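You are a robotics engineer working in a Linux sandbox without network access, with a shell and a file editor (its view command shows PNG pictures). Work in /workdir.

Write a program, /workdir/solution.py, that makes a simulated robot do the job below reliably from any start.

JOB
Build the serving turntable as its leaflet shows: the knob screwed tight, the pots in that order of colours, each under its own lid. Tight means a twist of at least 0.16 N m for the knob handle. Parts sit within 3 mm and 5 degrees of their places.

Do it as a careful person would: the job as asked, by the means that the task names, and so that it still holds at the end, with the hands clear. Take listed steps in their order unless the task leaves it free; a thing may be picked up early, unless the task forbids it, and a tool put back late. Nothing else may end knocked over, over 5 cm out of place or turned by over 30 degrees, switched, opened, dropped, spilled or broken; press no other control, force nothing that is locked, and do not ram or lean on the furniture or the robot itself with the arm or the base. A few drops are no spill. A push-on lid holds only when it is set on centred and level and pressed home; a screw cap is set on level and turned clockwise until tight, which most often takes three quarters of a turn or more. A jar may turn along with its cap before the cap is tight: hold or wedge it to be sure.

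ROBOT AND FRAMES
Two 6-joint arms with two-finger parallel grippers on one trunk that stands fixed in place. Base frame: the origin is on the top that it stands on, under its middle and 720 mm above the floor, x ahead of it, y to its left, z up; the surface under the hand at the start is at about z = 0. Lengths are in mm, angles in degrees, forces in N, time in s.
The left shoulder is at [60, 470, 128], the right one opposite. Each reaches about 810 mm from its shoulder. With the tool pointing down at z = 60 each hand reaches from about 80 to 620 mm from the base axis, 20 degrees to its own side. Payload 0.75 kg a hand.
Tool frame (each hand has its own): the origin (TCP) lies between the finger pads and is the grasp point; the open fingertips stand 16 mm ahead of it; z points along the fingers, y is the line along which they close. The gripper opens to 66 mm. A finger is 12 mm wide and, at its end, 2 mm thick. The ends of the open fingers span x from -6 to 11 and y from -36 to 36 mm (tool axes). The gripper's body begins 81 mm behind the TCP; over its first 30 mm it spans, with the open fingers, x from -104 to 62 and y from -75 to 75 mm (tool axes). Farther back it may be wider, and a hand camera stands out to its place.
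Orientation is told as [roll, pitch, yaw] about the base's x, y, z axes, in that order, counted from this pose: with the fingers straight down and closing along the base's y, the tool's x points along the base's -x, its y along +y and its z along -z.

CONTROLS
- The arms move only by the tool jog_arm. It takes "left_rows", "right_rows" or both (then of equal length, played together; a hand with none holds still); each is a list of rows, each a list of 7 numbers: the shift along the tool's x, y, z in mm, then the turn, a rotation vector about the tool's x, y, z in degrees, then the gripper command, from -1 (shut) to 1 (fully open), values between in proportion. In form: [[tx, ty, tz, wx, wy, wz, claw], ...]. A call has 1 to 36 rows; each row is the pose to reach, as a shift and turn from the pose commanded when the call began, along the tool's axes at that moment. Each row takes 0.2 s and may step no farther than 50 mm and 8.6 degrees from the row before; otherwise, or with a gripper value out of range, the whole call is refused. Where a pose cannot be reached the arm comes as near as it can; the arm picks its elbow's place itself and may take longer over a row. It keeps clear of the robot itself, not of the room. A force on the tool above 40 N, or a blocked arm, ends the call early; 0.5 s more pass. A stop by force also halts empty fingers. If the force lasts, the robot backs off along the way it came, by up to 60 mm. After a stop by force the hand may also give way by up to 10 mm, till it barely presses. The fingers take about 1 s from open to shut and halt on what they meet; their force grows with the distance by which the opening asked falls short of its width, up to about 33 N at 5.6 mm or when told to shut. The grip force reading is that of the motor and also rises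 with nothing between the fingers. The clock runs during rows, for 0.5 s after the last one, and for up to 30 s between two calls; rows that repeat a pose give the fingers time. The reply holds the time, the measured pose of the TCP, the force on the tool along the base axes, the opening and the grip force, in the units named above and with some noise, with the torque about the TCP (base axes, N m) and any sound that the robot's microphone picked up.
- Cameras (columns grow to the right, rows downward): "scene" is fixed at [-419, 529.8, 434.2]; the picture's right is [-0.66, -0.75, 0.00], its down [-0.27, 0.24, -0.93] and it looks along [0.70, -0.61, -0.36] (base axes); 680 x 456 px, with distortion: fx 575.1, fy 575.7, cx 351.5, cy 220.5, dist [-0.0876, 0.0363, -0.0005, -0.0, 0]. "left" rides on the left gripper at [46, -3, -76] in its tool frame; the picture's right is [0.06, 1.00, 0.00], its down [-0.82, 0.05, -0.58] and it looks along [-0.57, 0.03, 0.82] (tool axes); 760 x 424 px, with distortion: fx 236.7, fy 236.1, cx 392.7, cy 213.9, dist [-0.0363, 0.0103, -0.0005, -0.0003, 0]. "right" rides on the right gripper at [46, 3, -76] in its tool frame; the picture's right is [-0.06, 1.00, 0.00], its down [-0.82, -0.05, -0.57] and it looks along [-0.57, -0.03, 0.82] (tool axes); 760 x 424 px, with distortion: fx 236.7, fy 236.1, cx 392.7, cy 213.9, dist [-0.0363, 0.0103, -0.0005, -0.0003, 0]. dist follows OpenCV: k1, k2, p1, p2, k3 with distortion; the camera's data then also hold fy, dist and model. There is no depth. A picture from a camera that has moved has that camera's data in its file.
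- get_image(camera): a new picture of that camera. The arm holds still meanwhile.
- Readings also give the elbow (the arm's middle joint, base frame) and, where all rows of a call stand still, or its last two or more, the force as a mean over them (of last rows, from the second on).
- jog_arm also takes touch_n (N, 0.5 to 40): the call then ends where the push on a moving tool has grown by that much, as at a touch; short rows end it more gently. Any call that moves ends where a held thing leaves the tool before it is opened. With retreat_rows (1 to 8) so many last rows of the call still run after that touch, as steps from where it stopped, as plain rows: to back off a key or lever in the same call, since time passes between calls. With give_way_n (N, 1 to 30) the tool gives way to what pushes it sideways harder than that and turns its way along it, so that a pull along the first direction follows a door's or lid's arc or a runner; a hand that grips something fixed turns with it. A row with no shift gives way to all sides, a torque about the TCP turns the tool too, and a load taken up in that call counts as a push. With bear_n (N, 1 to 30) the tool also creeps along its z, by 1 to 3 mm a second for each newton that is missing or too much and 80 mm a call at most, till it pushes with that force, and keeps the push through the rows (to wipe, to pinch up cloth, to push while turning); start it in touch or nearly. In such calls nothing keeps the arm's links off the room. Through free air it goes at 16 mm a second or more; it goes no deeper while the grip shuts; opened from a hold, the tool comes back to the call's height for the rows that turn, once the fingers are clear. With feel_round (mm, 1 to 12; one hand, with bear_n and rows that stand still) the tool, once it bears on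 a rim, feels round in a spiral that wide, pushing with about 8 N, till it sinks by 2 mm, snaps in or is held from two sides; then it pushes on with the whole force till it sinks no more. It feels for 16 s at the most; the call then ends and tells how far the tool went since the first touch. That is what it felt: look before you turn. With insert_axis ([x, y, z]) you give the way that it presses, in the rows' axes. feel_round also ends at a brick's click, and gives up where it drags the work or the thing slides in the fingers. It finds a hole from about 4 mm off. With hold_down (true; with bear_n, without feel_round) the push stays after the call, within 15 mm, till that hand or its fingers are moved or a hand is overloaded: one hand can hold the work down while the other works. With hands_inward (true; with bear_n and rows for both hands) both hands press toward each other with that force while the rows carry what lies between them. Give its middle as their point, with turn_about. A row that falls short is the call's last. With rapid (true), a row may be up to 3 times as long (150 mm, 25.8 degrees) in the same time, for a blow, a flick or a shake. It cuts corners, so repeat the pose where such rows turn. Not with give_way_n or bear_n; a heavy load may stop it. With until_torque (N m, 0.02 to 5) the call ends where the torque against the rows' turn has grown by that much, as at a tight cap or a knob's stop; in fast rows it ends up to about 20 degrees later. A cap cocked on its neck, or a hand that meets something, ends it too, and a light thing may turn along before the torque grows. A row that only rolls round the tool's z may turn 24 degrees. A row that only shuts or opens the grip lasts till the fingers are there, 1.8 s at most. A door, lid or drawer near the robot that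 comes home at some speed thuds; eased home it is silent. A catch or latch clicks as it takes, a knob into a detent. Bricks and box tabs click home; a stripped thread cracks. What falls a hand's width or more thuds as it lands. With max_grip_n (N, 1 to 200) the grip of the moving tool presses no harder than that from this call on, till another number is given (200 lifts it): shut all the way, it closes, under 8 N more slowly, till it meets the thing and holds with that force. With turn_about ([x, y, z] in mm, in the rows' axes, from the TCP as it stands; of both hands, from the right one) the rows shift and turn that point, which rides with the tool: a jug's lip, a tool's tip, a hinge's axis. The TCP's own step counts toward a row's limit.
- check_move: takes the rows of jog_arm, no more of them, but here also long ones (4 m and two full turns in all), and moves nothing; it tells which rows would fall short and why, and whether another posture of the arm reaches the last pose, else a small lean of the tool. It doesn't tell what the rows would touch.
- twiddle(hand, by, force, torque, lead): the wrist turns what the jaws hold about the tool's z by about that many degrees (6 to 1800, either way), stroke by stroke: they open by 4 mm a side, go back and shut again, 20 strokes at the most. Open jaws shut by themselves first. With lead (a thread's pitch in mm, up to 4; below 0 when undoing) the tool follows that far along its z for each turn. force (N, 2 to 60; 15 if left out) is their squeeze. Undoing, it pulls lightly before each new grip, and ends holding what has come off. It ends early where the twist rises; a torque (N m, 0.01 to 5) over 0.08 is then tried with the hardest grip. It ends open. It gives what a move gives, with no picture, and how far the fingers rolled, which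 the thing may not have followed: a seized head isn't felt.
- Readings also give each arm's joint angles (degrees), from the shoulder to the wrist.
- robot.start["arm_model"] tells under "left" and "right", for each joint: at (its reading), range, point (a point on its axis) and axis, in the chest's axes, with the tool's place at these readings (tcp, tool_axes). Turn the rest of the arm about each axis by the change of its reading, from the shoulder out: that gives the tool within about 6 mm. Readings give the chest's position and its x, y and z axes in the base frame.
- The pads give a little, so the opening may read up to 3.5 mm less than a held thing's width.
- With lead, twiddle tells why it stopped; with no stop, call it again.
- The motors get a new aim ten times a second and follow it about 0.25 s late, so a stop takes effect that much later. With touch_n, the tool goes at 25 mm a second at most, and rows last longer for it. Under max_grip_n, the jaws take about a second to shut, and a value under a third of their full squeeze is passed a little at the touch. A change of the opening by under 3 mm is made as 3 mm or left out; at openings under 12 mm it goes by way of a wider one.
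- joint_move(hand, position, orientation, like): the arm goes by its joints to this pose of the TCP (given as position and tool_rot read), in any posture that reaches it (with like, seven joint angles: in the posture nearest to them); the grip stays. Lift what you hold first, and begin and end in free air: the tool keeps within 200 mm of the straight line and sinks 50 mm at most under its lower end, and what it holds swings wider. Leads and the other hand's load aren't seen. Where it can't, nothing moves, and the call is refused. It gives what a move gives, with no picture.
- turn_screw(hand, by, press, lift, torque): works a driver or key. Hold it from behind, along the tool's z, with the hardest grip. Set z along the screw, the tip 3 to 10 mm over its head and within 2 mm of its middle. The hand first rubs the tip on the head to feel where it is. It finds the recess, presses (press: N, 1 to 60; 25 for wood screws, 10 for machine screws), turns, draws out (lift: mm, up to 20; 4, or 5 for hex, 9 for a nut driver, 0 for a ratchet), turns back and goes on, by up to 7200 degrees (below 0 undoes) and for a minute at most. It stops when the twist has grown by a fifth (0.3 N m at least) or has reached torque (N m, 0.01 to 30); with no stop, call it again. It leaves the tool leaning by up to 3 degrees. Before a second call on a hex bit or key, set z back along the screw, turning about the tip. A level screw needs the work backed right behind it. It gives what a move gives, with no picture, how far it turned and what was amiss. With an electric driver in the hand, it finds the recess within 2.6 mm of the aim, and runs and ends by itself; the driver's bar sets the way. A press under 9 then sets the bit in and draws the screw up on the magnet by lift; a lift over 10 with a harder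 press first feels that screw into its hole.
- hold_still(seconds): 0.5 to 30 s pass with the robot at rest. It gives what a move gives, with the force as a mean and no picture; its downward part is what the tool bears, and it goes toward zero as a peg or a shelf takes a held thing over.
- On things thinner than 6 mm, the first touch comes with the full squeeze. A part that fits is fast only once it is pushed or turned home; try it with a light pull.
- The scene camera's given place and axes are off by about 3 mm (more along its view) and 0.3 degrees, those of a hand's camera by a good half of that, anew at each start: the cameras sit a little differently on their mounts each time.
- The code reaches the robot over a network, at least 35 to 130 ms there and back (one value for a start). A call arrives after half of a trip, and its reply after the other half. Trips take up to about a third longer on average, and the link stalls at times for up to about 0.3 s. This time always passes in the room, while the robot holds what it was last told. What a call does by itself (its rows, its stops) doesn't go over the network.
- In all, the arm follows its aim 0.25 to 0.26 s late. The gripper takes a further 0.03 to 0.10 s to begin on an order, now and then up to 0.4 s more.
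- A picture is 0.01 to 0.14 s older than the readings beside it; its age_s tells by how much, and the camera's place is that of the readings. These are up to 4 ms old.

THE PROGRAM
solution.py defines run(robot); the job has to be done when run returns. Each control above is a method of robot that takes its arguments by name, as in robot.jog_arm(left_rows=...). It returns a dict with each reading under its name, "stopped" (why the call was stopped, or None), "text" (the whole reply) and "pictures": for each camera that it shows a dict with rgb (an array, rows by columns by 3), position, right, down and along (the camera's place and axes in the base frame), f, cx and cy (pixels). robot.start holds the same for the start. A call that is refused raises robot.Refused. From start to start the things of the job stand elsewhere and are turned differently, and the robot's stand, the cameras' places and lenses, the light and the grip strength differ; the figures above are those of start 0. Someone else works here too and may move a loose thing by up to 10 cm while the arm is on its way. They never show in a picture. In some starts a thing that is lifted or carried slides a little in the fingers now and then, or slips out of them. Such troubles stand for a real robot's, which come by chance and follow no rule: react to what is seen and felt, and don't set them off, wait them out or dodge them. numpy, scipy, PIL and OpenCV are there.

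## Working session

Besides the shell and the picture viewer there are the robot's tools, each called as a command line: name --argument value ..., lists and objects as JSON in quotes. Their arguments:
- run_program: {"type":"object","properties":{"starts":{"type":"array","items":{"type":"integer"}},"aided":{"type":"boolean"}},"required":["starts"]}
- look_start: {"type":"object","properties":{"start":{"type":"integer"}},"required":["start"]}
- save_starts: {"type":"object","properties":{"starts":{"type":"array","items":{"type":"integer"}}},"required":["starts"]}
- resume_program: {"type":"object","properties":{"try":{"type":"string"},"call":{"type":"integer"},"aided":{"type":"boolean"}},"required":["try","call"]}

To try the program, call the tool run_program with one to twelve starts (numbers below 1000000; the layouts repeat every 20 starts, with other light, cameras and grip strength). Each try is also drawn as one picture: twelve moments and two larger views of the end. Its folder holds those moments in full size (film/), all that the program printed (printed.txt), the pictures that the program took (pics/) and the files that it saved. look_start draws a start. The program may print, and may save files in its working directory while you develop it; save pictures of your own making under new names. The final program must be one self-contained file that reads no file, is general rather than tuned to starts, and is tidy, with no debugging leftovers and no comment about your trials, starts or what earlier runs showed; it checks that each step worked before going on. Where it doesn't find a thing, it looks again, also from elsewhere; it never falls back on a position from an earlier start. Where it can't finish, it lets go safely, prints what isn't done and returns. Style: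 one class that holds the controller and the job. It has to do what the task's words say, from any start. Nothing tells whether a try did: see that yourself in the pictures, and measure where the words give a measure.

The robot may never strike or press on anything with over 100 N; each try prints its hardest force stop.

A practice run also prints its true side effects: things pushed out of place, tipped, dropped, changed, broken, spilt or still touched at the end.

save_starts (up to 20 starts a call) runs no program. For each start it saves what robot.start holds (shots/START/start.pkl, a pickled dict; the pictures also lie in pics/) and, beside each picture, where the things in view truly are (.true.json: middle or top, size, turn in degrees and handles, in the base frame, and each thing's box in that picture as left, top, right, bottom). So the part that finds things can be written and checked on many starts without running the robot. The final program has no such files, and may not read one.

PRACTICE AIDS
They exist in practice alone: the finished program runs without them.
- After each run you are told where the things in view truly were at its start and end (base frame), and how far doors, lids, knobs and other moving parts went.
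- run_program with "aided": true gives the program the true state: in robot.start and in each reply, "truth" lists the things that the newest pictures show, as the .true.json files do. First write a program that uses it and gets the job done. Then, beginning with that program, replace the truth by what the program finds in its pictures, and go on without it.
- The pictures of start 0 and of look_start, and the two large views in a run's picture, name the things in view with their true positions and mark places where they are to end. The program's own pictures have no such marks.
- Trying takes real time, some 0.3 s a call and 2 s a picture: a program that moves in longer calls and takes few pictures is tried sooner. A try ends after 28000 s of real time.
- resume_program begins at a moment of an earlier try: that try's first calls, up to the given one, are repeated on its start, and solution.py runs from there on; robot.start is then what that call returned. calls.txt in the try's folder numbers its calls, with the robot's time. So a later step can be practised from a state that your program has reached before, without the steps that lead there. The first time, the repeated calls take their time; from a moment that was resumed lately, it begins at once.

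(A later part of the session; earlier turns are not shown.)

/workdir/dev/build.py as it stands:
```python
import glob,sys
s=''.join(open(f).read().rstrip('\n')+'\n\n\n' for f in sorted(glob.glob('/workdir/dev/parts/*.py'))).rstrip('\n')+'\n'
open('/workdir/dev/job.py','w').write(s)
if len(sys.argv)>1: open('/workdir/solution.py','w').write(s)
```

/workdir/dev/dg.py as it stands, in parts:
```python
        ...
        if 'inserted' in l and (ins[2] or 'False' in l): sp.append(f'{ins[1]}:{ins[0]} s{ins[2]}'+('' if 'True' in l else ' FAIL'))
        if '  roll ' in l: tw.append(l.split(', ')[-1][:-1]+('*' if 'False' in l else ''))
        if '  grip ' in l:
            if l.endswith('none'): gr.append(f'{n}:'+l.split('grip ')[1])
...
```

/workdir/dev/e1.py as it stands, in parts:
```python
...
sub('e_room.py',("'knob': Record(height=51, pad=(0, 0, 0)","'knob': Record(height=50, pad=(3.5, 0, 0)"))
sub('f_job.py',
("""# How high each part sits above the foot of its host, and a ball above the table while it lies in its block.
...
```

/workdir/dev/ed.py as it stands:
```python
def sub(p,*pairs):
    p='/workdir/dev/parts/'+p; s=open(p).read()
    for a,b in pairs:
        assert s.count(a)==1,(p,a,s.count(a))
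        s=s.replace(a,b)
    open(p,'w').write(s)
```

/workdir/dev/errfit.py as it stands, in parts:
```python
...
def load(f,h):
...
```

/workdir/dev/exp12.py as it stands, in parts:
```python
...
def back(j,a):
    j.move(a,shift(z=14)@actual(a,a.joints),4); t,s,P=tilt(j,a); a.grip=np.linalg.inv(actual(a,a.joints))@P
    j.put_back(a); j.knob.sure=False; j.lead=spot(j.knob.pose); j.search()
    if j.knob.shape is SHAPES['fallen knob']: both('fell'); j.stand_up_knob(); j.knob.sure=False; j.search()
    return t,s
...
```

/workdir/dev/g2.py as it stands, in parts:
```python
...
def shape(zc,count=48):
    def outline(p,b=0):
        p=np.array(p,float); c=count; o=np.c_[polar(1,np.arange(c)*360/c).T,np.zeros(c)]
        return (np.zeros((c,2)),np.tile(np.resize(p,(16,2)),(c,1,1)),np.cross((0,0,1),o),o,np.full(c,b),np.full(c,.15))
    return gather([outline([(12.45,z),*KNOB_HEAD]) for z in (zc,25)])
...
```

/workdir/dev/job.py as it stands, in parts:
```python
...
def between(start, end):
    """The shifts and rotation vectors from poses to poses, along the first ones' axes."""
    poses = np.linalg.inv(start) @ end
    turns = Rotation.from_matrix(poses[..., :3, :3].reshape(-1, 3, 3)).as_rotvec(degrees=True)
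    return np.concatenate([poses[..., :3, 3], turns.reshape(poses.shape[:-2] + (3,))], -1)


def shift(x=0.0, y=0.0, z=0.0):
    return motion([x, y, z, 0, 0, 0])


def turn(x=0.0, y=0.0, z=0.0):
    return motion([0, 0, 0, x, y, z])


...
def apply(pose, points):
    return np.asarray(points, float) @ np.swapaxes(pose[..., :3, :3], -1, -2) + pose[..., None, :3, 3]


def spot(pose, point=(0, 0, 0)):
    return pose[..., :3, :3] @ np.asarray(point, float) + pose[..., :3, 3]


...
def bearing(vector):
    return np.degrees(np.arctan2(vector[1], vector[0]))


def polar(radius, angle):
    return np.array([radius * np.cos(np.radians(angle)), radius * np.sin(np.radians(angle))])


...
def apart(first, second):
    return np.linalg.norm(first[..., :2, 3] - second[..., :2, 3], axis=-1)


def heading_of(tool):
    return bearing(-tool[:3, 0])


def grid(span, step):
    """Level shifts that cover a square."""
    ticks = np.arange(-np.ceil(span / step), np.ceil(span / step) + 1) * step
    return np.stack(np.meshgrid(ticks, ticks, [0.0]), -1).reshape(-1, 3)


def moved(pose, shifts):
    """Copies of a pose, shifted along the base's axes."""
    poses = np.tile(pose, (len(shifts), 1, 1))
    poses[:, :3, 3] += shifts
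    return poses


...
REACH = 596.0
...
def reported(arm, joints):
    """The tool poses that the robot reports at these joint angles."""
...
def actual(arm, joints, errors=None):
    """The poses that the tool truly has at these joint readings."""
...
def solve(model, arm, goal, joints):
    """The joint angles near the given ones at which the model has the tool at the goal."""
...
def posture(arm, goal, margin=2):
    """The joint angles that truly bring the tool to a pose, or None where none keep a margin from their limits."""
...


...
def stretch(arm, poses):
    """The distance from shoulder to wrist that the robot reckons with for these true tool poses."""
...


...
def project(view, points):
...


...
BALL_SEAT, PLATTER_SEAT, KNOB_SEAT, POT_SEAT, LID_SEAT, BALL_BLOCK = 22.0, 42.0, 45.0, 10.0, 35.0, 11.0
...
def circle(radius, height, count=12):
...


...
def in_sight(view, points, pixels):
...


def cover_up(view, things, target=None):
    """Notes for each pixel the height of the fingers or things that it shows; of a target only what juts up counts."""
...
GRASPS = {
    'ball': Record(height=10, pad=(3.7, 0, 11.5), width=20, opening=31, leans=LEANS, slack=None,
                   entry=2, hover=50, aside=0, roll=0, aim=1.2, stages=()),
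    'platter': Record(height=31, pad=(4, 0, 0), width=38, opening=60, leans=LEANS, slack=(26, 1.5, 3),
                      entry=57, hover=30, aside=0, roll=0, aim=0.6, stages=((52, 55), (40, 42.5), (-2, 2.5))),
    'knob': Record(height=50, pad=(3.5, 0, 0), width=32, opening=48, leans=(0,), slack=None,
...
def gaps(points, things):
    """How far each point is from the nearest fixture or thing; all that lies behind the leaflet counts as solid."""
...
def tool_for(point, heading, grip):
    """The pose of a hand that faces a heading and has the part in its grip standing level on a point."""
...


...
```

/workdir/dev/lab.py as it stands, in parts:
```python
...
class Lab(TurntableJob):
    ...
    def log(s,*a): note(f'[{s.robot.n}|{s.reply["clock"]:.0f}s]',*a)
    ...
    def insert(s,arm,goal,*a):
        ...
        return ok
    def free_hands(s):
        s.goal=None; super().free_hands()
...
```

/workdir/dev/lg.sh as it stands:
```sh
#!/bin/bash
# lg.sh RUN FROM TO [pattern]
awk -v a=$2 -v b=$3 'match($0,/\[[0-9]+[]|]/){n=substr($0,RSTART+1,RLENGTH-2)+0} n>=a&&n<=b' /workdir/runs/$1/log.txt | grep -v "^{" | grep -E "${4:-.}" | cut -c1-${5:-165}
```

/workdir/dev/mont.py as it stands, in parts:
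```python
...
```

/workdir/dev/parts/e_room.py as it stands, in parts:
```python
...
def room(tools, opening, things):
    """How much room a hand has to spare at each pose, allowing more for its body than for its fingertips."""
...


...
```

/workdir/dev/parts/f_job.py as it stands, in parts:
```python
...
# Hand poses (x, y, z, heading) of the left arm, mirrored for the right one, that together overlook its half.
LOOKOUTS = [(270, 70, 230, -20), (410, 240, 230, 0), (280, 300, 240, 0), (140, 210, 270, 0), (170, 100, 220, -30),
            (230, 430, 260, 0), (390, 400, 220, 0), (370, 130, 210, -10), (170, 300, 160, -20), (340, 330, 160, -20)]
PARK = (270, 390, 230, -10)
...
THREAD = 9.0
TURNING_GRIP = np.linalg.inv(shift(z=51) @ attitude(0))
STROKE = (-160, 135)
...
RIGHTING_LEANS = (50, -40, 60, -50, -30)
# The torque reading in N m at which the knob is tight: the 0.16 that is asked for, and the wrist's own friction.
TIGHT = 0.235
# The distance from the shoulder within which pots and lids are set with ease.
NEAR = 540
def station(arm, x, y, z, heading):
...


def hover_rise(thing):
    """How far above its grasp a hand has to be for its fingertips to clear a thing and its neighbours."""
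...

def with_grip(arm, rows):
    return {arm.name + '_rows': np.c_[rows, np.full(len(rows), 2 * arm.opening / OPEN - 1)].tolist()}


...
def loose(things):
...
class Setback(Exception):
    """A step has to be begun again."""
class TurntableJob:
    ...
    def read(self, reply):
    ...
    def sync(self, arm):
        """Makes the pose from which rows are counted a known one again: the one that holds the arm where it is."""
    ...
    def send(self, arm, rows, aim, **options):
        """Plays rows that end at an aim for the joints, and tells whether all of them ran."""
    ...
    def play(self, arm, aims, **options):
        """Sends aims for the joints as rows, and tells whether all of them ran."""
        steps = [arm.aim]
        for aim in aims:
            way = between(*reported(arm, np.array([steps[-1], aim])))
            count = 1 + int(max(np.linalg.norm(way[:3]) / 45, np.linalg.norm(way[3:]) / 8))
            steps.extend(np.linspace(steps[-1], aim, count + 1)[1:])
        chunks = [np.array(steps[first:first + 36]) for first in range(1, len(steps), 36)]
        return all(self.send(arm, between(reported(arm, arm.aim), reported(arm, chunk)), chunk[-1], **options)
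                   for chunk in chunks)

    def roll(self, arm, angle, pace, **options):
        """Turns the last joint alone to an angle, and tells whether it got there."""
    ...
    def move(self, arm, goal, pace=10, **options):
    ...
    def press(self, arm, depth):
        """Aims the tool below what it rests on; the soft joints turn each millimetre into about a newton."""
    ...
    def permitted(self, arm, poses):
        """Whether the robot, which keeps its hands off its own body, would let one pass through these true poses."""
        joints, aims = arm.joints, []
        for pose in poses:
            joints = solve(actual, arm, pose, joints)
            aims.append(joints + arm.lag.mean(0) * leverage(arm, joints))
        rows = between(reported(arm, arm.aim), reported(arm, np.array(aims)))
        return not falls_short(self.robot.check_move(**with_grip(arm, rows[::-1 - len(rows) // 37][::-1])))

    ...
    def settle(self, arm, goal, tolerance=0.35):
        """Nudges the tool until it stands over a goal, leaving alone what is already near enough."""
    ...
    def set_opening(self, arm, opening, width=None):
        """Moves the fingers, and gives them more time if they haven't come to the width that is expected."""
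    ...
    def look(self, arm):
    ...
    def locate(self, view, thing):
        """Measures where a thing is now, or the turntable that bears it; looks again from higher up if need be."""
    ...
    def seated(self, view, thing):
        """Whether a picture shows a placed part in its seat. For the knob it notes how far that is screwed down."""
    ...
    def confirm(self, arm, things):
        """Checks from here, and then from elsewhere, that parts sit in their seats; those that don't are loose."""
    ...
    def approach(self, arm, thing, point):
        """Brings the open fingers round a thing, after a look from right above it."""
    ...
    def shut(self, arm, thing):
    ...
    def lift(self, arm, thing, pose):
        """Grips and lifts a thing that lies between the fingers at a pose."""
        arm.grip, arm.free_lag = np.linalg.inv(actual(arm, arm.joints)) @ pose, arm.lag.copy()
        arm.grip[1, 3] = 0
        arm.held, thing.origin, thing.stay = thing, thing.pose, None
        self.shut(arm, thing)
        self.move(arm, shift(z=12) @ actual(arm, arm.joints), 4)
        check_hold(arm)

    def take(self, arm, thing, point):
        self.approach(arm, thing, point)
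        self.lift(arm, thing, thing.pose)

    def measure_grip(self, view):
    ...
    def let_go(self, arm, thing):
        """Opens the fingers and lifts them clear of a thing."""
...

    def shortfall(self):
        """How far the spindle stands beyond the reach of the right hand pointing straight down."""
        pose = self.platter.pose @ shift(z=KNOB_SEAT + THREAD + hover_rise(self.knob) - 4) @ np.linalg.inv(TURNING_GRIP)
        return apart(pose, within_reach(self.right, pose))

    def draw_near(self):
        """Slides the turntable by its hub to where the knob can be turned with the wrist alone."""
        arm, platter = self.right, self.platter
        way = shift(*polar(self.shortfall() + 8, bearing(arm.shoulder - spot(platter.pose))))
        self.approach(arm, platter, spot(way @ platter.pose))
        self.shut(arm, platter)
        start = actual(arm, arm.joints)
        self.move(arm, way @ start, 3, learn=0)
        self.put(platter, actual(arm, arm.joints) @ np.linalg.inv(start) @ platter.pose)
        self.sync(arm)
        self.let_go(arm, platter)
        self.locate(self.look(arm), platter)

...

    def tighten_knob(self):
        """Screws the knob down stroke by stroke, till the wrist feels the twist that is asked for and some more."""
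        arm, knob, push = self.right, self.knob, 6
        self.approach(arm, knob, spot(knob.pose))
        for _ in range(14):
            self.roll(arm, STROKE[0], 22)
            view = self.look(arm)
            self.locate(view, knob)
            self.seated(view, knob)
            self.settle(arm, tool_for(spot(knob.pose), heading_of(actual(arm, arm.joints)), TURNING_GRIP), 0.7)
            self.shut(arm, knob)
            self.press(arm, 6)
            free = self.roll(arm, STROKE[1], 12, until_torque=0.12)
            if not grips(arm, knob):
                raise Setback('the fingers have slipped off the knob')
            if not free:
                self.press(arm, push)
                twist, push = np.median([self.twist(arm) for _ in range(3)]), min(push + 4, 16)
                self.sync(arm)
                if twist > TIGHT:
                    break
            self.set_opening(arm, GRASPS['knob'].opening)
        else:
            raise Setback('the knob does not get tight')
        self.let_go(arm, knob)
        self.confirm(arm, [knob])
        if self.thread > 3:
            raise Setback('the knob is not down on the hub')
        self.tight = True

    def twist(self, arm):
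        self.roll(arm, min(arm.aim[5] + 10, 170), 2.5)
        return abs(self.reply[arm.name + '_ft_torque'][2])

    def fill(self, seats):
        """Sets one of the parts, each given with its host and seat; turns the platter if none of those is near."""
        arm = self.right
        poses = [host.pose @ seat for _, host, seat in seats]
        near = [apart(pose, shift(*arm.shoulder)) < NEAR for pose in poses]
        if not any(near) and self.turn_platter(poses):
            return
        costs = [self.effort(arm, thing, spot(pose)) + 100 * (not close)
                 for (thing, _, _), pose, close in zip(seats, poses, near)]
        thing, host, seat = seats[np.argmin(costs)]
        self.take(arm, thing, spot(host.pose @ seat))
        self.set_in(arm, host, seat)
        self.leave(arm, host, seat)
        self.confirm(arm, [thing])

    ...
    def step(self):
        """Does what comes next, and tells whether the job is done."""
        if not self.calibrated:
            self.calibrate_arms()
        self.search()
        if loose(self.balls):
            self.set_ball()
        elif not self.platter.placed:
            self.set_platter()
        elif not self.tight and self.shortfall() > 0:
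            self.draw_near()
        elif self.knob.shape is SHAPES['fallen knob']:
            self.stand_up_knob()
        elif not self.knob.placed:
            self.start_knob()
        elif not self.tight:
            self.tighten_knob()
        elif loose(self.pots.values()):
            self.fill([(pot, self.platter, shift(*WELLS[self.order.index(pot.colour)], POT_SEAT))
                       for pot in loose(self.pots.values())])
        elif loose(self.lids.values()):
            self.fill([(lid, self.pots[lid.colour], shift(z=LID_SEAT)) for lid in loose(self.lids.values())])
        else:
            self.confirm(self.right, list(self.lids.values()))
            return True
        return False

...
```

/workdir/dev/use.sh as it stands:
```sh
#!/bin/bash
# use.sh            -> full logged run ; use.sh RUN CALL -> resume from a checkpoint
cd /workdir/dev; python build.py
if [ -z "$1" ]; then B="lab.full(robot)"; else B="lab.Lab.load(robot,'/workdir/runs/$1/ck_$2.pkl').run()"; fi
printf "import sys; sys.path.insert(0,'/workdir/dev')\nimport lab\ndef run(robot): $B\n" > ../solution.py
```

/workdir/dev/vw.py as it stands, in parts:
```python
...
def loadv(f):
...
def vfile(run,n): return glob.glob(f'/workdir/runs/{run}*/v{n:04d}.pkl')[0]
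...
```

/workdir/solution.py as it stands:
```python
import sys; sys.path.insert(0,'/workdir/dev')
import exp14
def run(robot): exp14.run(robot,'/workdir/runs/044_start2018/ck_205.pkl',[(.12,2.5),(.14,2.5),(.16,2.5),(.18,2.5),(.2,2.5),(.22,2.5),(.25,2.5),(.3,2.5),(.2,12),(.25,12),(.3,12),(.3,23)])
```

View /workdir/view/a.jpg

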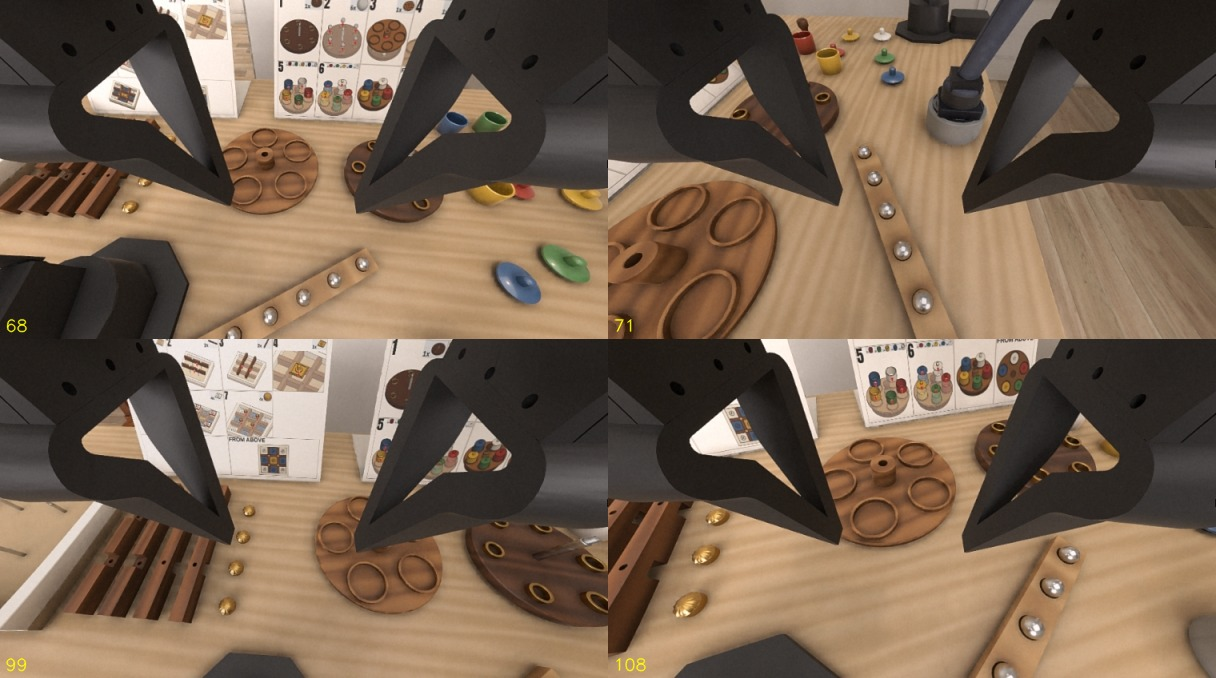

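```bash
cd /workdir/dev && cat > t25.py <<'E'
from vw import *
n,d=pickle.load(open('/workdir/runs/044_start2018/ck_86.pkl','rb'))
v=loadv(vfile('044_start2015',68))
def cov(a,lk):
    v.tool=station(a,*lk); v.pose=v.tool@a.mount; v.width=66; cover_up(v,[])
    P=np.stack(np.meshgrid(np.arange(-20,700,30),a.side*np.arange(-30,680,30),[20.],indexing='ij'),-1)[:,:,0]
    ok=np.ones(P.shape[:2],bool)
    for o in circle(14,0,6): ok&=in_sight(v,P+o,project(v,P+o))
    s=spot(v.pose)-P; return P,ok&(np.linalg.norm(s,axis=-1)<np.minimum(430,1.5*s[...,2]))
def showcov(L):
    a=d['left']; C=[cov(a,l) for l in L]; P=C[0][0]; first=sum(c for _,c in C[:4]); al=sum(c for _,c in C)
    print('x\\y '+''.join('%-6d'%y for y in P[0,::3,1]))
    for i in range(len(P)): print('%4d '%P[i,0,0]+''.join((('#' if f else '+' if x else '.') if 70<np.linalg.norm((p-a.shoulder)[:2])<680 else ' ')+' ' for f,x,p in zip(first[i],al[i],P[i])))
    for l in L: q=posture(a,station(a,*l)); print(l,None if q is None else q.round())
if __name__=='__main__': showcov(LOOKOUTS)
E
python t25.py; grep -h "shut on knob" -A1 /workdir/runs/0[2-4]*/log.txt | grep width | awk '{print $NF}' | sort | uniq -c | tr '\n' ';'
```

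```text
x\y -30   60    150   240   330   420   510   600   
 -20 . . . . . . . . . . . . . . . . . . . . . . . . 
  10 . . . . . . . . . . . . . . . .       . . . . . 
  40 + . . . . . . . . . . . . . .         . . . . . 
  70 + + + . + + # # # # # # # # #         . . . . . 
 100 # # # # # # # # # # # # # # #         . . . . . 
 130 # # # # # # # # # # # # # # # # # # . . . . . . 
 160 # # # # # # # # # # # # # # # # # + + + + + + + 
 190 # # # # # # # # # # # # # # # # # + + + + + + + 
 220 # # # # # # # # # # # # # # # # # # # # # # + + 
 250 # # # # # # # # # # # # # # # # # # # # # # + + 
 280 # # # # # # # # # # # # # # # # # # # # # # + + 
 310 + # # # # # # # # # # # # # # # # # # # # + + + 
 340 # # # # # # # # # # # # # # # # # # # # # + + + 
 370 # # # # # # # # # # # # # # # # # # # # + + + + 
 400 # # # # # # # # # # # # # # # # # # # # + + + + 
 430 # # # # # # # # # # # # # # # # # # # # + + + + 
 460 # # # # # # # # # # # # # # # # # # # # . . . . 
 490 # # # # # # + # # # # # # # # # + + . . . . . . 
 520 # # # # # # + # # # # # # # # + + + . . . . . . 
 550   + + + + + # # # # # # # + + + + + + . . . . . 
 580       + + + # # # # # # # # + + + + + . . . . . 
 610         + + # # # # # # # # + + + + + + . . . . 
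 640           # # # # # # # # # # + + + . . . . . . 
 670               # # # # # # . . . . . . . . . . . 
(270, 70, 230, -20) [62. 19. 64. -2. 97. 44.]
(410, 240, 230, 0) [33. 12. 74. -2. 94. 36.]
(280, 300, 240, 0) [ 38. -15. 104.  -2.  91.  40.]
(140, 210, 270, 0) [ 73. -16.  99.  -2.  97.  75.]
(170, 100, 220, -30) [73.  5. 85. -2. 89. 45.]
(230, 430, 260, 0) [ 14. -34. 115.  -2. 100.  16.]
(390, 400, 220, 0) [12. -4. 96. -2. 87. 14.]
(370, 130, 210, -10) [48. 21. 65. -2. 94. 40.]
(170, 300, 160, -20) [ 57. -28. 130.  -2.  78.  39.]
(340, 330, 160, -20) [ 27.  -7. 111.  -2.  76.   9.]
      1 0.0;      2 29.9;      4 30.0;      7 30.1;     82 30.2;     24 30.3;    148 30.4;     48 30.5;     45 30.6;      7 30.7;      1 30.8;
```

```bash
cd /workdir/dev && python - <<'E' | sed -n '1,8p;36,40p'
from t25 import *
showcov(LOOKOUTS+[(70,290,280,-85),(90,170,270,-75),(430,520,230,0)])
for l in [(70,290,280,-85),(90,170,270,-75)]: print(room(station(d['left'],*l),66,[]), d['left'].limits.tolist())
E
```

```text
x\y -30   60    150   240   330   420   510   600   
 -20 . . . . + + + + + + + + + . . . . . . . . . . . 
  10 . . . . + + + + + + + + + . . .       . . . . . 
  40 + + + + + + + + + + + + + + .         . . . . . 
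  70 + + + + + + # # # # # # # # #         . . . . . 
 100 # # # # # # # # # # # # # # #         . . . . . 
 130 # # # # # # # # # # # # # # # # # # . . . . . . 
 160 # # # # # # # # # # # # # # # # # + + + + + + + 
(70, 290, 280, -85) [ 86. -33. 110.  -2. 103.   3.]
(90, 170, 270, -75) [ 84. -11.  94.  -2.  97.  11.]
(430, 520, 230, 0) [-7.  3. 87. -2. 91. -5.]
106.83691251853789 [[-175.0, -104.0, 2.0, -175.0, -105.0, -175.0], [175.0, 70.0, 178.0, 175.0, 126.0, 175.0]]
72.39003926973214 [[-175.0, -104.0, 2.0, -175.0, -105.0, -175.0], [175.0, 70.0, 178.0, 175.0, 126.0, 175.0]]
```

```bash
cd /workdir/dev && cp -r parts parts_044 && python - <<'E'
from ed import sub
s=open('parts/f_job.py').read()
a=s.index("    def tighten_knob(self):"); b=s.index("    def fill(self, seats):")
new='''    def tighten_knob(self):
        """Screws the knob down stroke by stroke, then twists it, with more push if the base turns along too soon."""
        arm, knob = self.right, self.knob
        self.approach(arm, knob, spot(knob.pose))
        if all(self.stroke(arm) for _ in range(14)) or not any(self.twist(arm, push) for push in PUSHES):
            raise Setback('the knob does not get tight')
        self.let_go(arm, knob)
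        self.confirm(arm, [knob])
        if self.thread > 3:
            raise Setback('the knob is not down on the hub')
        self.tight = True

    def regrip(self, arm, push):
        """Takes a fresh grip on the knob with the wrist wound back, and pushes it down."""
        knob = self.knob
        self.set_opening(arm, GRASPS['knob'].opening)
        self.roll(arm, STROKE[0], 22)
        view = self.look(arm)
        self.locate(view, knob)
        self.seated(view, knob)
        self.settle(arm, tool_for(spot(knob.pose), heading_of(actual(arm, arm.joints)), TURNING_GRIP), 0.7)
        self.shut(arm, knob)
        self.press(arm, push)

    def stroke(self, arm):
        """Turns the knob as far as the wrist goes, and tells whether it still runs freely."""
        self.regrip(arm, 6)
        return self.roll(arm, STROKE[1], 12, until_torque=0.12)

    def twist(self, arm, push):
        """Tells whether the knob takes the full twist. The wrist recoils from that test, so it then twists again."""
        self.regrip(arm, push)
        if self.roll(arm, arm.aim[5] + 20, 2.5, until_torque=TIGHT + 0.04):
            return False
        self.press(arm, push)
        self.roll(arm, arm.aim[5] + 15, 2.5)
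        twist = self.reply[arm.name + '_ft_torque'][2]
        self.sync(arm)
        return twist > TIGHT

'''
s=s[:a]+new+s[b:]
a=s.index("    def shortfall(self):"); b=s.index("        self.approach(arm, platter, spot(way @ platter.pose))")
new='''    def shortfall(self, poses):
        """How far the knob of a platter at these poses is beyond the reach of the right hand pointing straight down."""
        above = shift(z=KNOB_SEAT + THREAD + hover_rise(self.knob) - 4) @ np.linalg.inv(TURNING_GRIP)
        return stretch(self.right, poses @ above) - REACH

    def draw_near(self):
        """Slides the turntable by its hub to a free place where the knob can be turned with the wrist alone."""
        arm, platter, shifts = self.right, self.platter, grid(100, 4)
        poses = moved(platter.pose, shifts)
        free = gaps(apply(poses, circle(115, -30, 72)), loose(self.parts)).min(1)
        costs = np.linalg.norm(shifts, axis=1) + 20 * np.maximum(self.shortfall(poses), -6) - 5 * np.minimum(free, 6)
        way = shift(*shifts[costs.argmin()])
'''
s=s[:a]+new+s[b:]
open('parts/f_job.py','w').write(s)
sub('f_job.py',
("self.shortfall() > 0","self.shortfall(self.platter.pose) > 0"),
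("""(170, 100, 220, -30),
            (230, 430, 260, 0), (390, 400, 220, 0), (370, 130, 210, -10), (170, 300, 160, -20), (340, 330, 160, -20)]""",
"""(70, 290, 280, -85),
            (90, 170, 270, -75), (170, 100, 220, -30), (370, 130, 210, -10), (390, 400, 220, 0), (430, 520, 230, 0),
            (230, 430, 260, 0), (170, 300, 160, -20), (340, 330, 160, -20)]"""),
("""# The torque reading in N m at which the knob is tight: the 0.16 that is asked for, and the wrist's own friction.
TIGHT = 0.235
""","""# The twist in N m at which the knob is tight. Pushing on it holds the base better, but takes from the fingers' hold.
TIGHT = 0.16
PUSHES = (1, 4, 0, 8, 12, 16)
"""),
('''        """Grips and lifts a thing that lies between the fingers at a pose."""''','''        """Grips and lifts a thing that lies between the fingers at a pose, drawing it from under the platter's rim."""'''),
("""        self.shut(arm, thing)
        self.move(arm, shift(z=12) @ actual(arm, arm.joints), 4)
""","""        self.shut(arm, thing)
        overlap = 147 - apart(pose, self.platter.pose)
        if self.platter.placed and overlap > 0:
            way = shift(*polar(overlap + 2, bearing(spot(pose) - spot(self.platter.pose))))
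            self.move(arm, way @ actual(arm, arm.joints), 3, learn=0)
            thing.origin = way @ thing.origin
        self.move(arm, shift(z=12) @ actual(arm, arm.joints), 4)
"""))
E
python build.py; awk 'length>120' job.py; grep -n "STEP" /workdir/runs/044_start2019/log.txt | sed -n 7,12p | tr '\n' ' '; grep -n "STEP" /workdir/runs/044_start2016/log.txt | sed -n 7,12p | tr '\n' ' '
```

```text
309:=== STEP 180 placed 6 real 220 333:=== STEP 208 placed 7 real 257 340:=== STEP 224 placed 7 real 279 358:=== STEP 244 placed 8 real 317 416:=== STEP 330 placed 8 real 493 432:=== STEP 345 placed 9 real 517 276:=== STEP 182 placed 6 real 225 301:=== STEP 209 placed 7 real 271 308:=== STEP 224 placed 7 real 292 325:=== STEP 248 placed 8 real 324 383:=== STEP 331 placed 8 real 484 401:=== STEP 349 placed 9 real 510 
```

```bash
cd /workdir/dev && ./use.sh 044_start2019 208
```

```text
(no output)
```

resume_program --try "044_start2019" --call 208

```text
start 2019: the program ran to its end; ended at 840 s after 342 calls; force stops 0; side effects: none; picture: runs/046_start2019/film.png
truly, at the start (base frame, mm): turntable base middle [367.0, 16.0, 50.0], turned -97.0 degrees; steel ball middle [197.0, 242.0, 21.0], turned -106.0 degrees; steel ball middle [183.0, 192.0, 21.0], turned -106.0 degrees; steel ball middle [169.0, 142.0, 21.0], turned -106.0 degrees; steel ball middle [155.0, 92.0, 21.0], turned -106.0 degrees; steel ball middle [141.0, 42.0, 21.0], turned -106.0 degrees; platter middle [370.0, 259.0, 22.0], turned -90.0 degrees; relish pot middle [418.0, -165.0, 21.0], turned -88.0 degrees; pot lid middle [172.0, -358.0, 16.0], turned -122.0 degrees; relish pot middle [490.0, -170.0, 21.0], turned -90.0 degrees; pot lid middle [232.0,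 -155.0, 16.0], turned -72.0 degrees; relish pot middle [342.0, -148.0, 21.0], turned -89.0 degrees; pot lid middle [265.0, -350.0, 16.0], turned -110.0 degrees; relish pot middle [533.0, -270.0, 21.0], turned -71.0 degrees; pot lid middle [118.0, -145.0, 16.0], turned -120.0 degrees; relish pot middle [396.0, -281.0, 21.0], turned -114.0 degrees
truly, at the end (base frame, mm): turntable base middle [328.0, -9.0, 50.0], turned -103.0 degrees; platter middle [329.0, -10.0, 64.0], turned -65.0 degrees; relish pot middle [320.0, 68.0, 73.0], turned 159.0 degrees; pot lid middle [320.0, 68.0, 102.0], turned 115.0 degrees; relish pot middle [253.0, 7.0, 73.0], turned -146.0 degrees; pot lid middle [253.0, 8.0, 102.0], turned 136.0 degrees; relish pot middle [292.0, -77.0, 73.0], turned -86.0 degrees; pot lid middle [292.0, -76.0, 102.0], turned -81.0 degrees; relish pot middle [380.0, -65.0, 73.0], turned -5.0 degrees; pot lid middle [380.0, -66.0, 102.0], turned -148.0 degrees; relish pot middle [398.0, 22.0, 73.0], turned 61.0 degrees; pot lid middle [399.0, 23.0, 102.0], turned 175.0 degrees; knob handle middle [328.0, -9.0, 114.0], turned 173.0 degrees; rosette middle [280.0, 530.0, 8.0], turned -90.0 degrees; rosette middle [220.0, 530.0, 8.0], turned -90.0 degrees; rosette middle [340.0, 530.0, 8.0], turned -90.0 degrees
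The turntable is built.
```

```bash
cd /workdir/dev && python dg.py 046; ./lg.sh 046_start2019 208 226 '' 150; grep -n "roll \|thread" /workdir/runs/046_start2019/log.txt | tail -7 | cut -c1-150;  grep -n "shut on yellow pot" -B4 -A5 /workdir/runs/046_start2019/log.txt | cut -c1-150 | head -12
```

```text
046_start2019 | 
   ins [] refused 2 ['333']
   twist 0.03 0.07 0.0 0.04 0.03 0.03 0.03 0.08* -0.05* 0.29
   grip []
[213|291s] look right [373.3  16.7 113. ]
[213|291s]   see platter [371.1  14.1  41.6] seen 0.92 sup 0.83 like 0.66 tilt 0.0 d=[-0.  -0.  -0.4]
[217|297s] shut on platter lean 10 j6 1 in tool [ 3.8 -0.2  0.2]
[218|298s]   width 37.0
[223|306s] look right [337.6  -3.1 116.6]
[223|306s]   see platter [336.8  -4.1  41.8] seen 1.11 sup 0.85 like 0.59 tilt 0.1 d=[-0.1  0.7 -0.2]
=== STEP 223 placed 7 real 231
[226|311s] look right [ 455.3 -364.3   81.7]
[226|311s]   see knob [ 450.2 -365.7   -0.1] seen 1.00 sup 0.77 like 0.72 tilt 0.2 d=[-0.8 -1.3 -0.1]
[226|311s]   see red pot [ 396.4 -283.2   -0.4] seen 0.84 sup 0.72 like 0.54 tilt 0.2 d=[-0.6 -1.4 -0.4]
[226|311s]   see green pot [ 533.7 -274.7    0.2] seen 0.33 sup 0.67 like 0.51 tilt 0.0 d=[-1.2 -0.8  0.2]
69:[306|457s]   roll True j6 135 at [332.6 -10.3 137. ]  w 30.3 F [-2.5, -4.1, 5.6] T [-0.06, -0.14, 0.03]
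72:[309|463s]   thread 0.8
76:[315|472s]   roll False j6 -53 at [331.9 -11.2 139. ]  w 30.1 F [-2.2, -5.3, -0.8] T [0.21, 0.0, 0.08]
79:[318|475s]   thread 0.4
83:[326|484s]   roll False j6 -157 at [332.4 -10.3 139.1]  w 30.3 F [-3.4, -5.1, -3.9] T [0.27, -0.12, -0.05]
84:[328|487s]   roll True j6 -143 at [332.6 -10.2 138.6]  w 30.1 F [3.5, 5.7, 13.5] T [-0.14, 0.14, 0.29]
87:[332|492s]   thread -0.9
107-[353|526s] look right [ 344.3 -145.9   71.3]
108-[353|526s]   see yellow pot [ 344.2 -149.2    0.1] seen 0.87 sup 0.85 like 0.67 tilt 0.0 d=[-0.2 -0.5  0.1]
109-[353|526s]   see white pot [ 420.1 -166.9    0.2] seen 0.72 sup 0.93 like 0.83 tilt 0.1 d=[-0.7  0.3  0.2]
110-[353|526s]   see blue lid [ 232.5 -154.8   -0.4] seen 0.47 sup 0.86 like 0.74 tilt 0.1 d=[-1.8 -0.8 -0.4]
111:[354|529s] shut on yellow pot lean 10 j6 -69 in tool [ 3.8 -0.2 -0.2]
112-[355|531s]   width 55.0
113-[360|540s] look right [259.8 -25.7 118.2]
114-[360|540s]   grip yellow pot [-0.2 -0.5  1.  -0.3 -0.  -0. ] sup 0.68 w 55.0
115-[360|540s]   see platter [332.2 -10.7  41.8] seen 0.54 sup 0.71 like 0.50 tilt 0.1 d=[-0.7 -0.4 -0.2]
116-[361|542s] insert yellow pot at [258.9 -25.9  96.6] err [-0.4  0.1 12.1] rot [ 0.1  0.4 -0. ] w 55.0 F [1.4, 0.7, 2.4] T [-0.18, 0.06, -0.03]
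```

```bash
cd /workdir/dev && cat > exp15.py <<'E'
from lab import *
def run(robot,ck):
    j=Lab.load(robot,ck); arm=j.right; platter=j.platter; way=shift(-80,30)
    j.approach(arm, platter, spot(way @ platter.pose)); j.shut(arm, platter)
    start = actual(arm, arm.joints); j.move(arm, way @ start, 3, learn=0); j.sync(arm); j.let_go(arm, platter)
    j.move(arm,shift(z=60)@actual(arm,arm.joints))
    for ut in (.02,.03,.05):
        j.roll(arm,-30,22); print(ut,j.roll(arm,-10,2.5,until_torque=ut),j.reply['right_ft_torque'])
E
cat > ../solution.py <<'E'
import sys; sys.path.insert(0,'/workdir/dev')
import exp15
def run(robot): exp15.run(robot,'/workdir/runs/044_start2019/ck_208.pkl')
E
```

```text
(no output)
```

resume_program --try "044_start2019" --call 208

```text
start 2019: the program ran to its end; ended at 324 s after 19 calls; force stops 0; side effects: none; picture: runs/047_start2019/film.png
truly, at the start (base frame, mm): turntable base middle [367.0, 16.0, 50.0], turned -97.0 degrees; steel ball middle [197.0, 242.0, 21.0], turned -106.0 degrees; steel ball middle [183.0, 192.0, 21.0], turned -106.0 degrees; steel ball middle [169.0, 142.0, 21.0], turned -106.0 degrees; steel ball middle [155.0, 92.0, 21.0], turned -106.0 degrees; steel ball middle [141.0, 42.0, 21.0], turned -106.0 degrees; platter middle [370.0, 259.0, 22.0], turned -90.0 degrees; relish pot middle [418.0, -165.0, 21.0], turned -88.0 degrees; pot lid middle [172.0, -358.0, 16.0], turned -122.0 degrees; relish pot middle [490.0, -170.0, 21.0], turned -90.0 degrees; pot lid middle [232.0, -155.0, 16.0], turned -72.0 degrees; relish pot middle [342.0, -148.0, 21.0], turned -89.0 degrees; pot lid middle [265.0, -350.0, 16.0], turned -110.0 degrees; relish pot middle [533.0,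 -270.0, 21.0], turned -71.0 degrees; pot lid middle [118.0, -145.0, 16.0], turned -120.0 degrees; relish pot middle [396.0, -281.0, 21.0], turned -114.0 degrees
truly, at the end (base frame, mm): turntable base middle [305.0, 39.0, 50.0], turned -99.0 degrees; platter middle [304.0, 38.0, 64.0], turned -110.0 degrees; relish pot middle [418.0, -165.0, 21.0], turned -88.0 degrees; pot lid middle [172.0, -358.0, 16.0], turned -122.0 degrees; relish pot middle [490.0, -170.0, 21.0], turned -90.0 degrees; pot lid middle [232.0, -155.0, 16.0], turned -72.0 degrees; relish pot middle [342.0, -148.0, 21.0], turned -89.0 degrees; pot lid middle [265.0, -350.0, 16.0], turned -110.0 degrees; relish pot middle [533.0, -270.0, 21.0], turned -71.0 degrees; pot lid middle [118.0, -145.0, 16.0], turned -120.0 degrees; relish pot middle [396.0, -281.0, 21.0], turned -114.0 degrees; pot lid middle [193.0, -257.0, 16.0], turned -56.0 degrees; knob handle middle [451.0, -363.0, 27.0], turned -111.0 degrees; ball block middle [170.0, 163.0, 8.0], turned -106.0 degrees; rosette middle [280.0, 530.0, 8.0], turned -90.0 degrees; rosette middle [220.0, 530.0, 8.0], turned -90.0 degrees
0.02 True [0.03, 0.0, 0.04]
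0.03 True [-0.05, 0.06, 0.01]
0.05 True [-0.03, -0.04, 0.01]
```

```bash
cd /workdir/dev && python - <<'E'
from ed import sub
sub('f_job.py',
("- 5 * np.minimum(free, 6)","- 5 * np.minimum(free, 12)"),
("""        self.move(arm, way @ start, 3, learn=0)
""","""        self.move(arm, way @ start, 3, learn=0)
        trail = spot(way @ start) - spot(actual(arm, arm.joints))
        self.move(arm, shift(*trail[:2]) @ way @ start, 3, learn=0)
"""))
E
python build.py; awk 'length>120' job.py
cat > ../solution.py <<'E'
import sys; sys.path.insert(0,'/workdir/dev')
import lab
def run(robot):
    c=robot.start['clock']
    import glob,re
    for d,n in (('044_start2018',205),('044_start2016',248),('044_start2014',None)):
        if n and abs(float([l for l in open(f'/workdir/runs/{d}/calls.txt') if l.startswith(f'{n} ')][0].split()[1])-c)<4: break
    j=lab.Lab.load(robot,f'/workdir/runs/{d}/ck_{n}.pkl'); print(d); j.until=lambda s:s.tight; j.run()
E
grep "^205 " /workdir/runs/044_start2018/calls.txt; grep "^248 " /workdir/runs/044_start2016/calls.txt
```

```text
205 277.0 s get_image
248 349.3 s get_image
```

resume_program --try "044_start2018" --call 205

```text
start 2018: the program ran to its end; ended at 426 s after 90 calls; force stops 0; side effects: none; picture: runs/048_start2018/film.png
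truly, at the start (base frame, mm): turntable base middle [340.0, -5.0, 50.0], turned -86.0 degrees; steel ball middle [195.0, 325.0, 21.0], turned -89.0 degrees; steel ball middle [196.0, 274.0, 21.0], turned -89.0 degrees; steel ball middle [197.0, 222.0, 21.0], turned -89.0 degrees; steel ball middle [198.0, 170.0, 21.0], turned -89.0 degrees; steel ball middle [199.0, 118.0, 21.0], turned -89.0 degrees; steel ball middle [199.0, 66.0, 21.0], turned -89.0 degrees; platter middle [360.0, 259.0, 22.0], turned -86.0 degrees; relish pot middle [405.0, -162.0, 21.0], turned -72.0 degrees; pot lid middle [125.0, -256.0, 16.0], turned -99.0 degrees; relish pot middle [526.0, -174.0, 21.0], turned -80.0 degrees; pot lid middle [117.0, -96.0, 16.0], turned -52.0 degrees; relish pot middle [302.0, -159.0, 21.0], turned -97.0 degrees; pot lid middle [323.0, -394.0, 16.0], turned -104.0 degrees; relish pot middle [484.0, -274.0, 21.0], turned -97.0 degrees; pot lid middle [219.0, -263.0, 16.0], turned -108.0 degrees
truly, at the end (base frame, mm): turntable base middle [339.0, -14.0, 50.0], turned -140.0 degrees; platter middle [337.0, -14.0, 64.0], turned -166.0 degrees; relish pot middle [405.0, -162.0, 21.0], turned -72.0 degrees; pot lid middle [125.0, -256.0, 16.0], turned -99.0 degrees; relish pot middle [526.0, -174.0, 21.0], turned -80.0 degrees; pot lid middle [117.0, -96.0, 16.0], turned -52.0 degrees; relish pot middle [302.0, -159.0, 21.0], turned -97.0 degrees; pot lid middle [323.0, -394.0, 16.0], turned -104.0 degrees; relish pot middle [484.0, -274.0, 21.0], turned -97.0 degrees; pot lid middle [219.0, -263.0, 16.0], turned -108.0 degrees; relish pot middle [391.0, -272.0, 21.0], turned -70.0 degrees; pot lid middle [309.0, -262.0, 16.0], turned -87.0 degrees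; knob handle middle [339.0, -14.0, 114.0], turned -31.0 degrees; turntable leaflet middle [598.0, 87.0, 133.0], turned -91.0 degrees; rosette middle [400.0, 530.0, 8.0], turned -90.0 degrees; ceiling beam middle [320.0, 591.0, 15.0], turned 0.0 degrees
044_start2018
Not done, as stop asked. Not placed: red pot, green pot, yellow pot, blue pot, white pot, red lid, green lid, yellow lid, blue lid, white lid. 
Setback: the right hand finds no clear way
```

resume_program --try "044_start2016" --call 248

```text
start 2016: the program ran to its end; ended at 495 s after 81 calls; force stops 0; side effects: none; picture: runs/049_start2016/film.png
truly, at the start (base frame, mm): turntable base middle [361.0, 9.0, 50.0], turned -94.0 degrees; steel ball middle [127.0, 270.0, 21.0], turned -105.0 degrees; steel ball middle [113.0, 220.0, 21.0], turned -105.0 degrees; steel ball middle [99.0, 170.0, 21.0], turned -105.0 degrees; steel ball middle [86.0, 120.0, 21.0], turned -105.0 degrees; steel ball middle [72.0, 70.0, 21.0], turned -105.0 degrees; platter middle [324.0, 273.0, 22.0], turned -74.0 degrees; relish pot middle [395.0, -163.0, 21.0], turned -81.0 degrees; pot lid middle [130.0, -269.0, 16.0], turned -95.0 degrees; relish pot middle [507.0, -166.0, 21.0], turned -94.0 degrees; pot lid middle [193.0, -73.0, 16.0], turned -80.0 degrees; relish pot middle [297.0, -148.0, 21.0], turned -84.0 degrees; pot lid middle [213.0, -367.0, 16.0], turned -100.0 degrees; relish pot middle [514.0, -300.0, 21.0], turned -63.0 degrees; pot lid middle [170.0, -168.0, 16.0], turned -111.0 degrees; relish pot middle [430.0, -257.0, 21.0], turned -83.0 degrees
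truly, at the end (base frame, mm): turntable base middle [344.0, -14.0, 50.0], turned -134.0 degrees; platter middle [342.0, -15.0, 64.0], turned -147.0 degrees; relish pot middle [395.0, -163.0, 21.0], turned -81.0 degrees; pot lid middle [130.0, -269.0, 16.0], turned -95.0 degrees; pot lid middle [193.0, -73.0, 16.0], turned -80.0 degrees; relish pot middle [297.0, -148.0, 21.0], turned -83.0 degrees; pot lid middle [213.0, -367.0, 16.0], turned -100.0 degrees; relish pot middle [514.0, -300.0, 21.0], turned -63.0 degrees; pot lid middle [170.0, -168.0, 16.0], turned -111.0 degrees; relish pot middle [430.0, -257.0, 21.0], turned -83.0 degrees; pot lid middle [248.0, -278.0, 16.0], turned -92.0 degrees; knob handle middle [344.0, -14.0, 114.0], turned -15.0 degrees; rosette middle [280.0, 530.0, 8.0], turned -90.0 degrees; rosette middle [220.0, 530.0, 8.0], turned -90.0 degrees; rosette middle [340.0, 530.0, 8.0], turned -90.0 degrees; turntable leaflet middle [591.0, 94.0, 133.0], turned -93.0 degrees
044_start2016
Not done, as stop asked. Not placed: red pot, green pot, yellow pot, blue pot, white pot, red lid, green lid, yellow lid, blue lid, white lid. 
Setback: the right hand finds no clear way
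```

```bash
cd /workdir/dev && for r in 048_start2018 049_start2016; do grep "roll \|thread" /workdir/runs/$r/log.txt | tail -9 | cut -c1-150; echo; done
```

```text
[261|379s]   roll True j6 134 at [334.6 -15.1 137.9]  w 30.6 F [0.8, 2.5, 0.2] T [0.14, -0.15, 0.05]
[264|384s]   thread 1.4
[269|394s]   roll True j6 134 at [334.1 -17.4 139.2]  w 30.6 F [-3.2, -5.7, -4.3] T [0.16, -0.07, 0.05]
[272|399s]   thread 0.7
[278|407s]   roll False j6 -16 at [334.2 -18.7 139.7]  w 30.3 F [-3.7, -5.4, -2.0] T [0.15, -0.24, -0.09]
[281|411s]   thread -0.3
[287|417s]   roll False j6 -154 at [334.7 -16.8 137.3]  w 30.6 F [-2.5, -4.3, -4.4] T [0.14, -0.21, -0.06]
[289|421s]   roll True j6 -141 at [335.  -17.2 136.5]  w 30.6 F [-0.6, -0.8, 3.9] T [0.04, -0.03, 0.17]
[293|424s]   thread -1.0

[296|446s]   roll True j6 135 at [351.7 -20.9 140. ]  w 30.6 F [4.3, 7.1, 1.2] T [-0.12, 0.04, 0.07]
[299|450s]   thread 0.7
[304|462s]   roll True j6 135 at [351.6 -20.3 138.4]  w 30.3 F [4.4, 6.9, -0.3] T [-0.12, -0.04, 0.06]
[307|467s]   thread 0.1
[312|475s]   roll False j6 -17 at [351.3 -21.4 137.6]  w 30.6 F [-2.5, -5.2, -4.6] T [0.22, -0.14, 0.09]
[315|478s]   thread -0.2
[321|487s]   roll False j6 -151 at [351.1 -21.9 137.8]  w 30.3 F [-5.2, -9.2, -11.4] T [0.29, -0.08, 0.02]
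[323|490s]   roll True j6 -137 at [351.  -21.8 137.5]  w 30.3 F [-6.0, -9.2, 0.3] T [0.18, -0.1, 0.35]
[327|494s]   thread -2.2
```

```bash
cd /workdir/dev && python - <<'E'
from ed import sub
s=open('parts/f_job.py').read()
a=s.index("    def tighten_knob(self):"); b=s.index("    def fill(self, seats):")
new='''    def tighten_knob(self):
        """Screws the knob down stroke by stroke, and then twists it tight."""
        arm, knob = self.right, self.knob
        self.approach(arm, knob, spot(knob.pose))
        if all(self.stroke(arm) for _ in range(14)) or not any(self.withstands(arm, twist) for twist in TWISTS):
            raise Setback('the knob does not get tight')
        self.let_go(arm, knob)
        self.confirm(arm, [knob])
        if self.thread > 3:
            raise Setback('the knob is not down on the hub')
        self.tight = True

    def regrip(self, arm):
        """Takes a fresh grip on the knob, with the wrist wound back."""
        knob = self.knob
        self.set_opening(arm, GRASPS['knob'].opening)
        self.roll(arm, STROKE[0], 22)
        view = self.look(arm)
        self.locate(view, knob)
        self.seated(view, knob)
        self.settle(arm, tool_for(spot(knob.pose), heading_of(actual(arm, arm.joints)), TURNING_GRIP), 0.7)
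        self.shut(arm, knob)

    def stroke(self, arm):
        """Turns the knob as far as the wrist goes, and tells whether it still runs freely."""
        self.regrip(arm)
        self.press(arm, 6)
        return self.roll(arm, STROKE[1], 12, until_torque=0.12)

    def withstands(self, arm, twist):
        """Whether the knob withstands a twist. The wrist recoils from that test, so it then twists on a little."""
        self.regrip(arm)
        if not self.wring(arm, 50, until_torque=twist):
            return False
        self.wring(arm, arm.joints[5] - STROKE[0] + 20)
        return True

    def wring(self, arm, angle, **options):
        """Turns the wrist slowly while a growing push holds the base, and tells whether the torque stopped it."""
        rows = np.outer(np.arange(2.5, angle + 2.5, 2.5), (0, 0, 0.3, 0, 0, 1))
        self.read(self.robot.jog_arm(**with_grip(arm, rows), **options))
        reason = str(self.reply['stopped'])
        self.sync(arm)
        return 'torque' in reason

'''
s=s[:a]+new+s[b:]
open('parts/f_job.py','w').write(s)
sub('f_job.py',("""# The twist in N m at which the knob is tight. Pushing on it holds the base better, but takes from the fingers' hold.
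TIGHT = 0.16
PUSHES = (1, 4, 0, 8, 12, 16)
""","""# Twists in N m with which the knob is tested: well over what is asked for and, if the fingers slip, down to that.
TWISTS = (0.22, 0.2, 0.18, 0.16)
"""))
E
python build.py; awk 'length>120' job.py; tail -5 /workdir/runs/048_start2018/log.txt | cut -c1-200; python - <<'E'
from lab import *
import glob
f=sorted(glob.glob('/workdir/runs/048_start2018/ck_*.pkl'))[-1]; n,d=pickle.load(open(f,'rb')); a=d['right']
g=station(a,*PARK); print(f,a.joints,posture(a,g),solve(actual,a,g,a.joints),heading_of(actual(a,a.joints)))
E
```

```text
[293|424s] look right [336.1 -16.7 167.6]
[293|424s]   see platter [334.2 -16.5  41.2] seen 1.22 sup 0.80 like 0.69 tilt 0.3 d=[ 0.1  0.  -0.8]
[293|424s]   thread -1.0
=== STEP 293 placed 8 real 361
  [295] refused way row 22, 23, 24 (row 22: joint 6 at its end (1 is at the shoulder); short by 11.0 mm and 178.0 degrees; another
/workdir/runs/048_start2018/ck_293.pkl [  58.9   39.2   42.1    0.9   96.7 -140.5] [ 21.2 -25.5 114.4   0.9  88.8   8.2] [  21.2  -25.5  114.4    0.9   88.8 -351.8] -163.67523434363713
```

```bash
cd /workdir/dev && python - <<'E'
from ed import sub
sub('f_job.py',("""def with_grip(arm, rows):""",'''def rows_through(arm, aims):
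    """The rows that lead through aims for the joints; their rotation vectors go on growing past half a turn."""
    rows = between(reported(arm, arm.aim), reported(arm, np.array(aims)))
    for before, row in zip(rows, rows[1:]):
        if before[3:] @ row[3:] < -90 * 90:
            row[3:] *= 1 - 360 / np.linalg.norm(row[3:])
    return rows


def with_grip(arm, rows):'''),
("""        chunks = [np.array(steps[first:first + 36]) for first in range(1, len(steps), 36)]
        return all(self.send(arm, between(reported(arm, arm.aim), reported(arm, chunk)), chunk[-1], **options)
                   for chunk in chunks)
""","""        chunks = [steps[first:first + 36] for first in range(1, len(steps), 36)]
        return all(self.send(arm, rows_through(arm, chunk), chunk[-1], **options) for chunk in chunks)
"""),
("""        rows = between(reported(arm, arm.aim), reported(arm, np.array(aims)))
        return not""","""        rows = rows_through(arm, aims)
        return not"""))
s=open('lab.py').read()
s=s.replace("    def free_hands(s):","""    def wring(s,arm,angle,**k):
        ok=super().wring(arm,angle,**k); s.log(f'  wring {angle:.0f} {k.get("until_torque","")} {ok} j6 {arm.joints[5]+160:.0f} z {actual(arm,arm.joints)[2,3]:.0f} ff',s.reply['right_finger_force']); return ok
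    def free_hands(s):""")
open('lab.py','w').write(s)
s=open('dg.py').read()
s=s.replace("        if '  grip ' in l:","        if '  wring ' in l: tw.append('|'+l.split('wring ')[1])\n        if '  grip ' in l:")
s=s.replace("tw.append(l.split(', ')[-1][:-1]+('*' if 'False' in l else ''))","tw.append('*' if 'False' in l else '.')")
open('dg.py','w').write(s)
E
./use.sh; awk 'length>120' job.py
```

```text
(no output)
```

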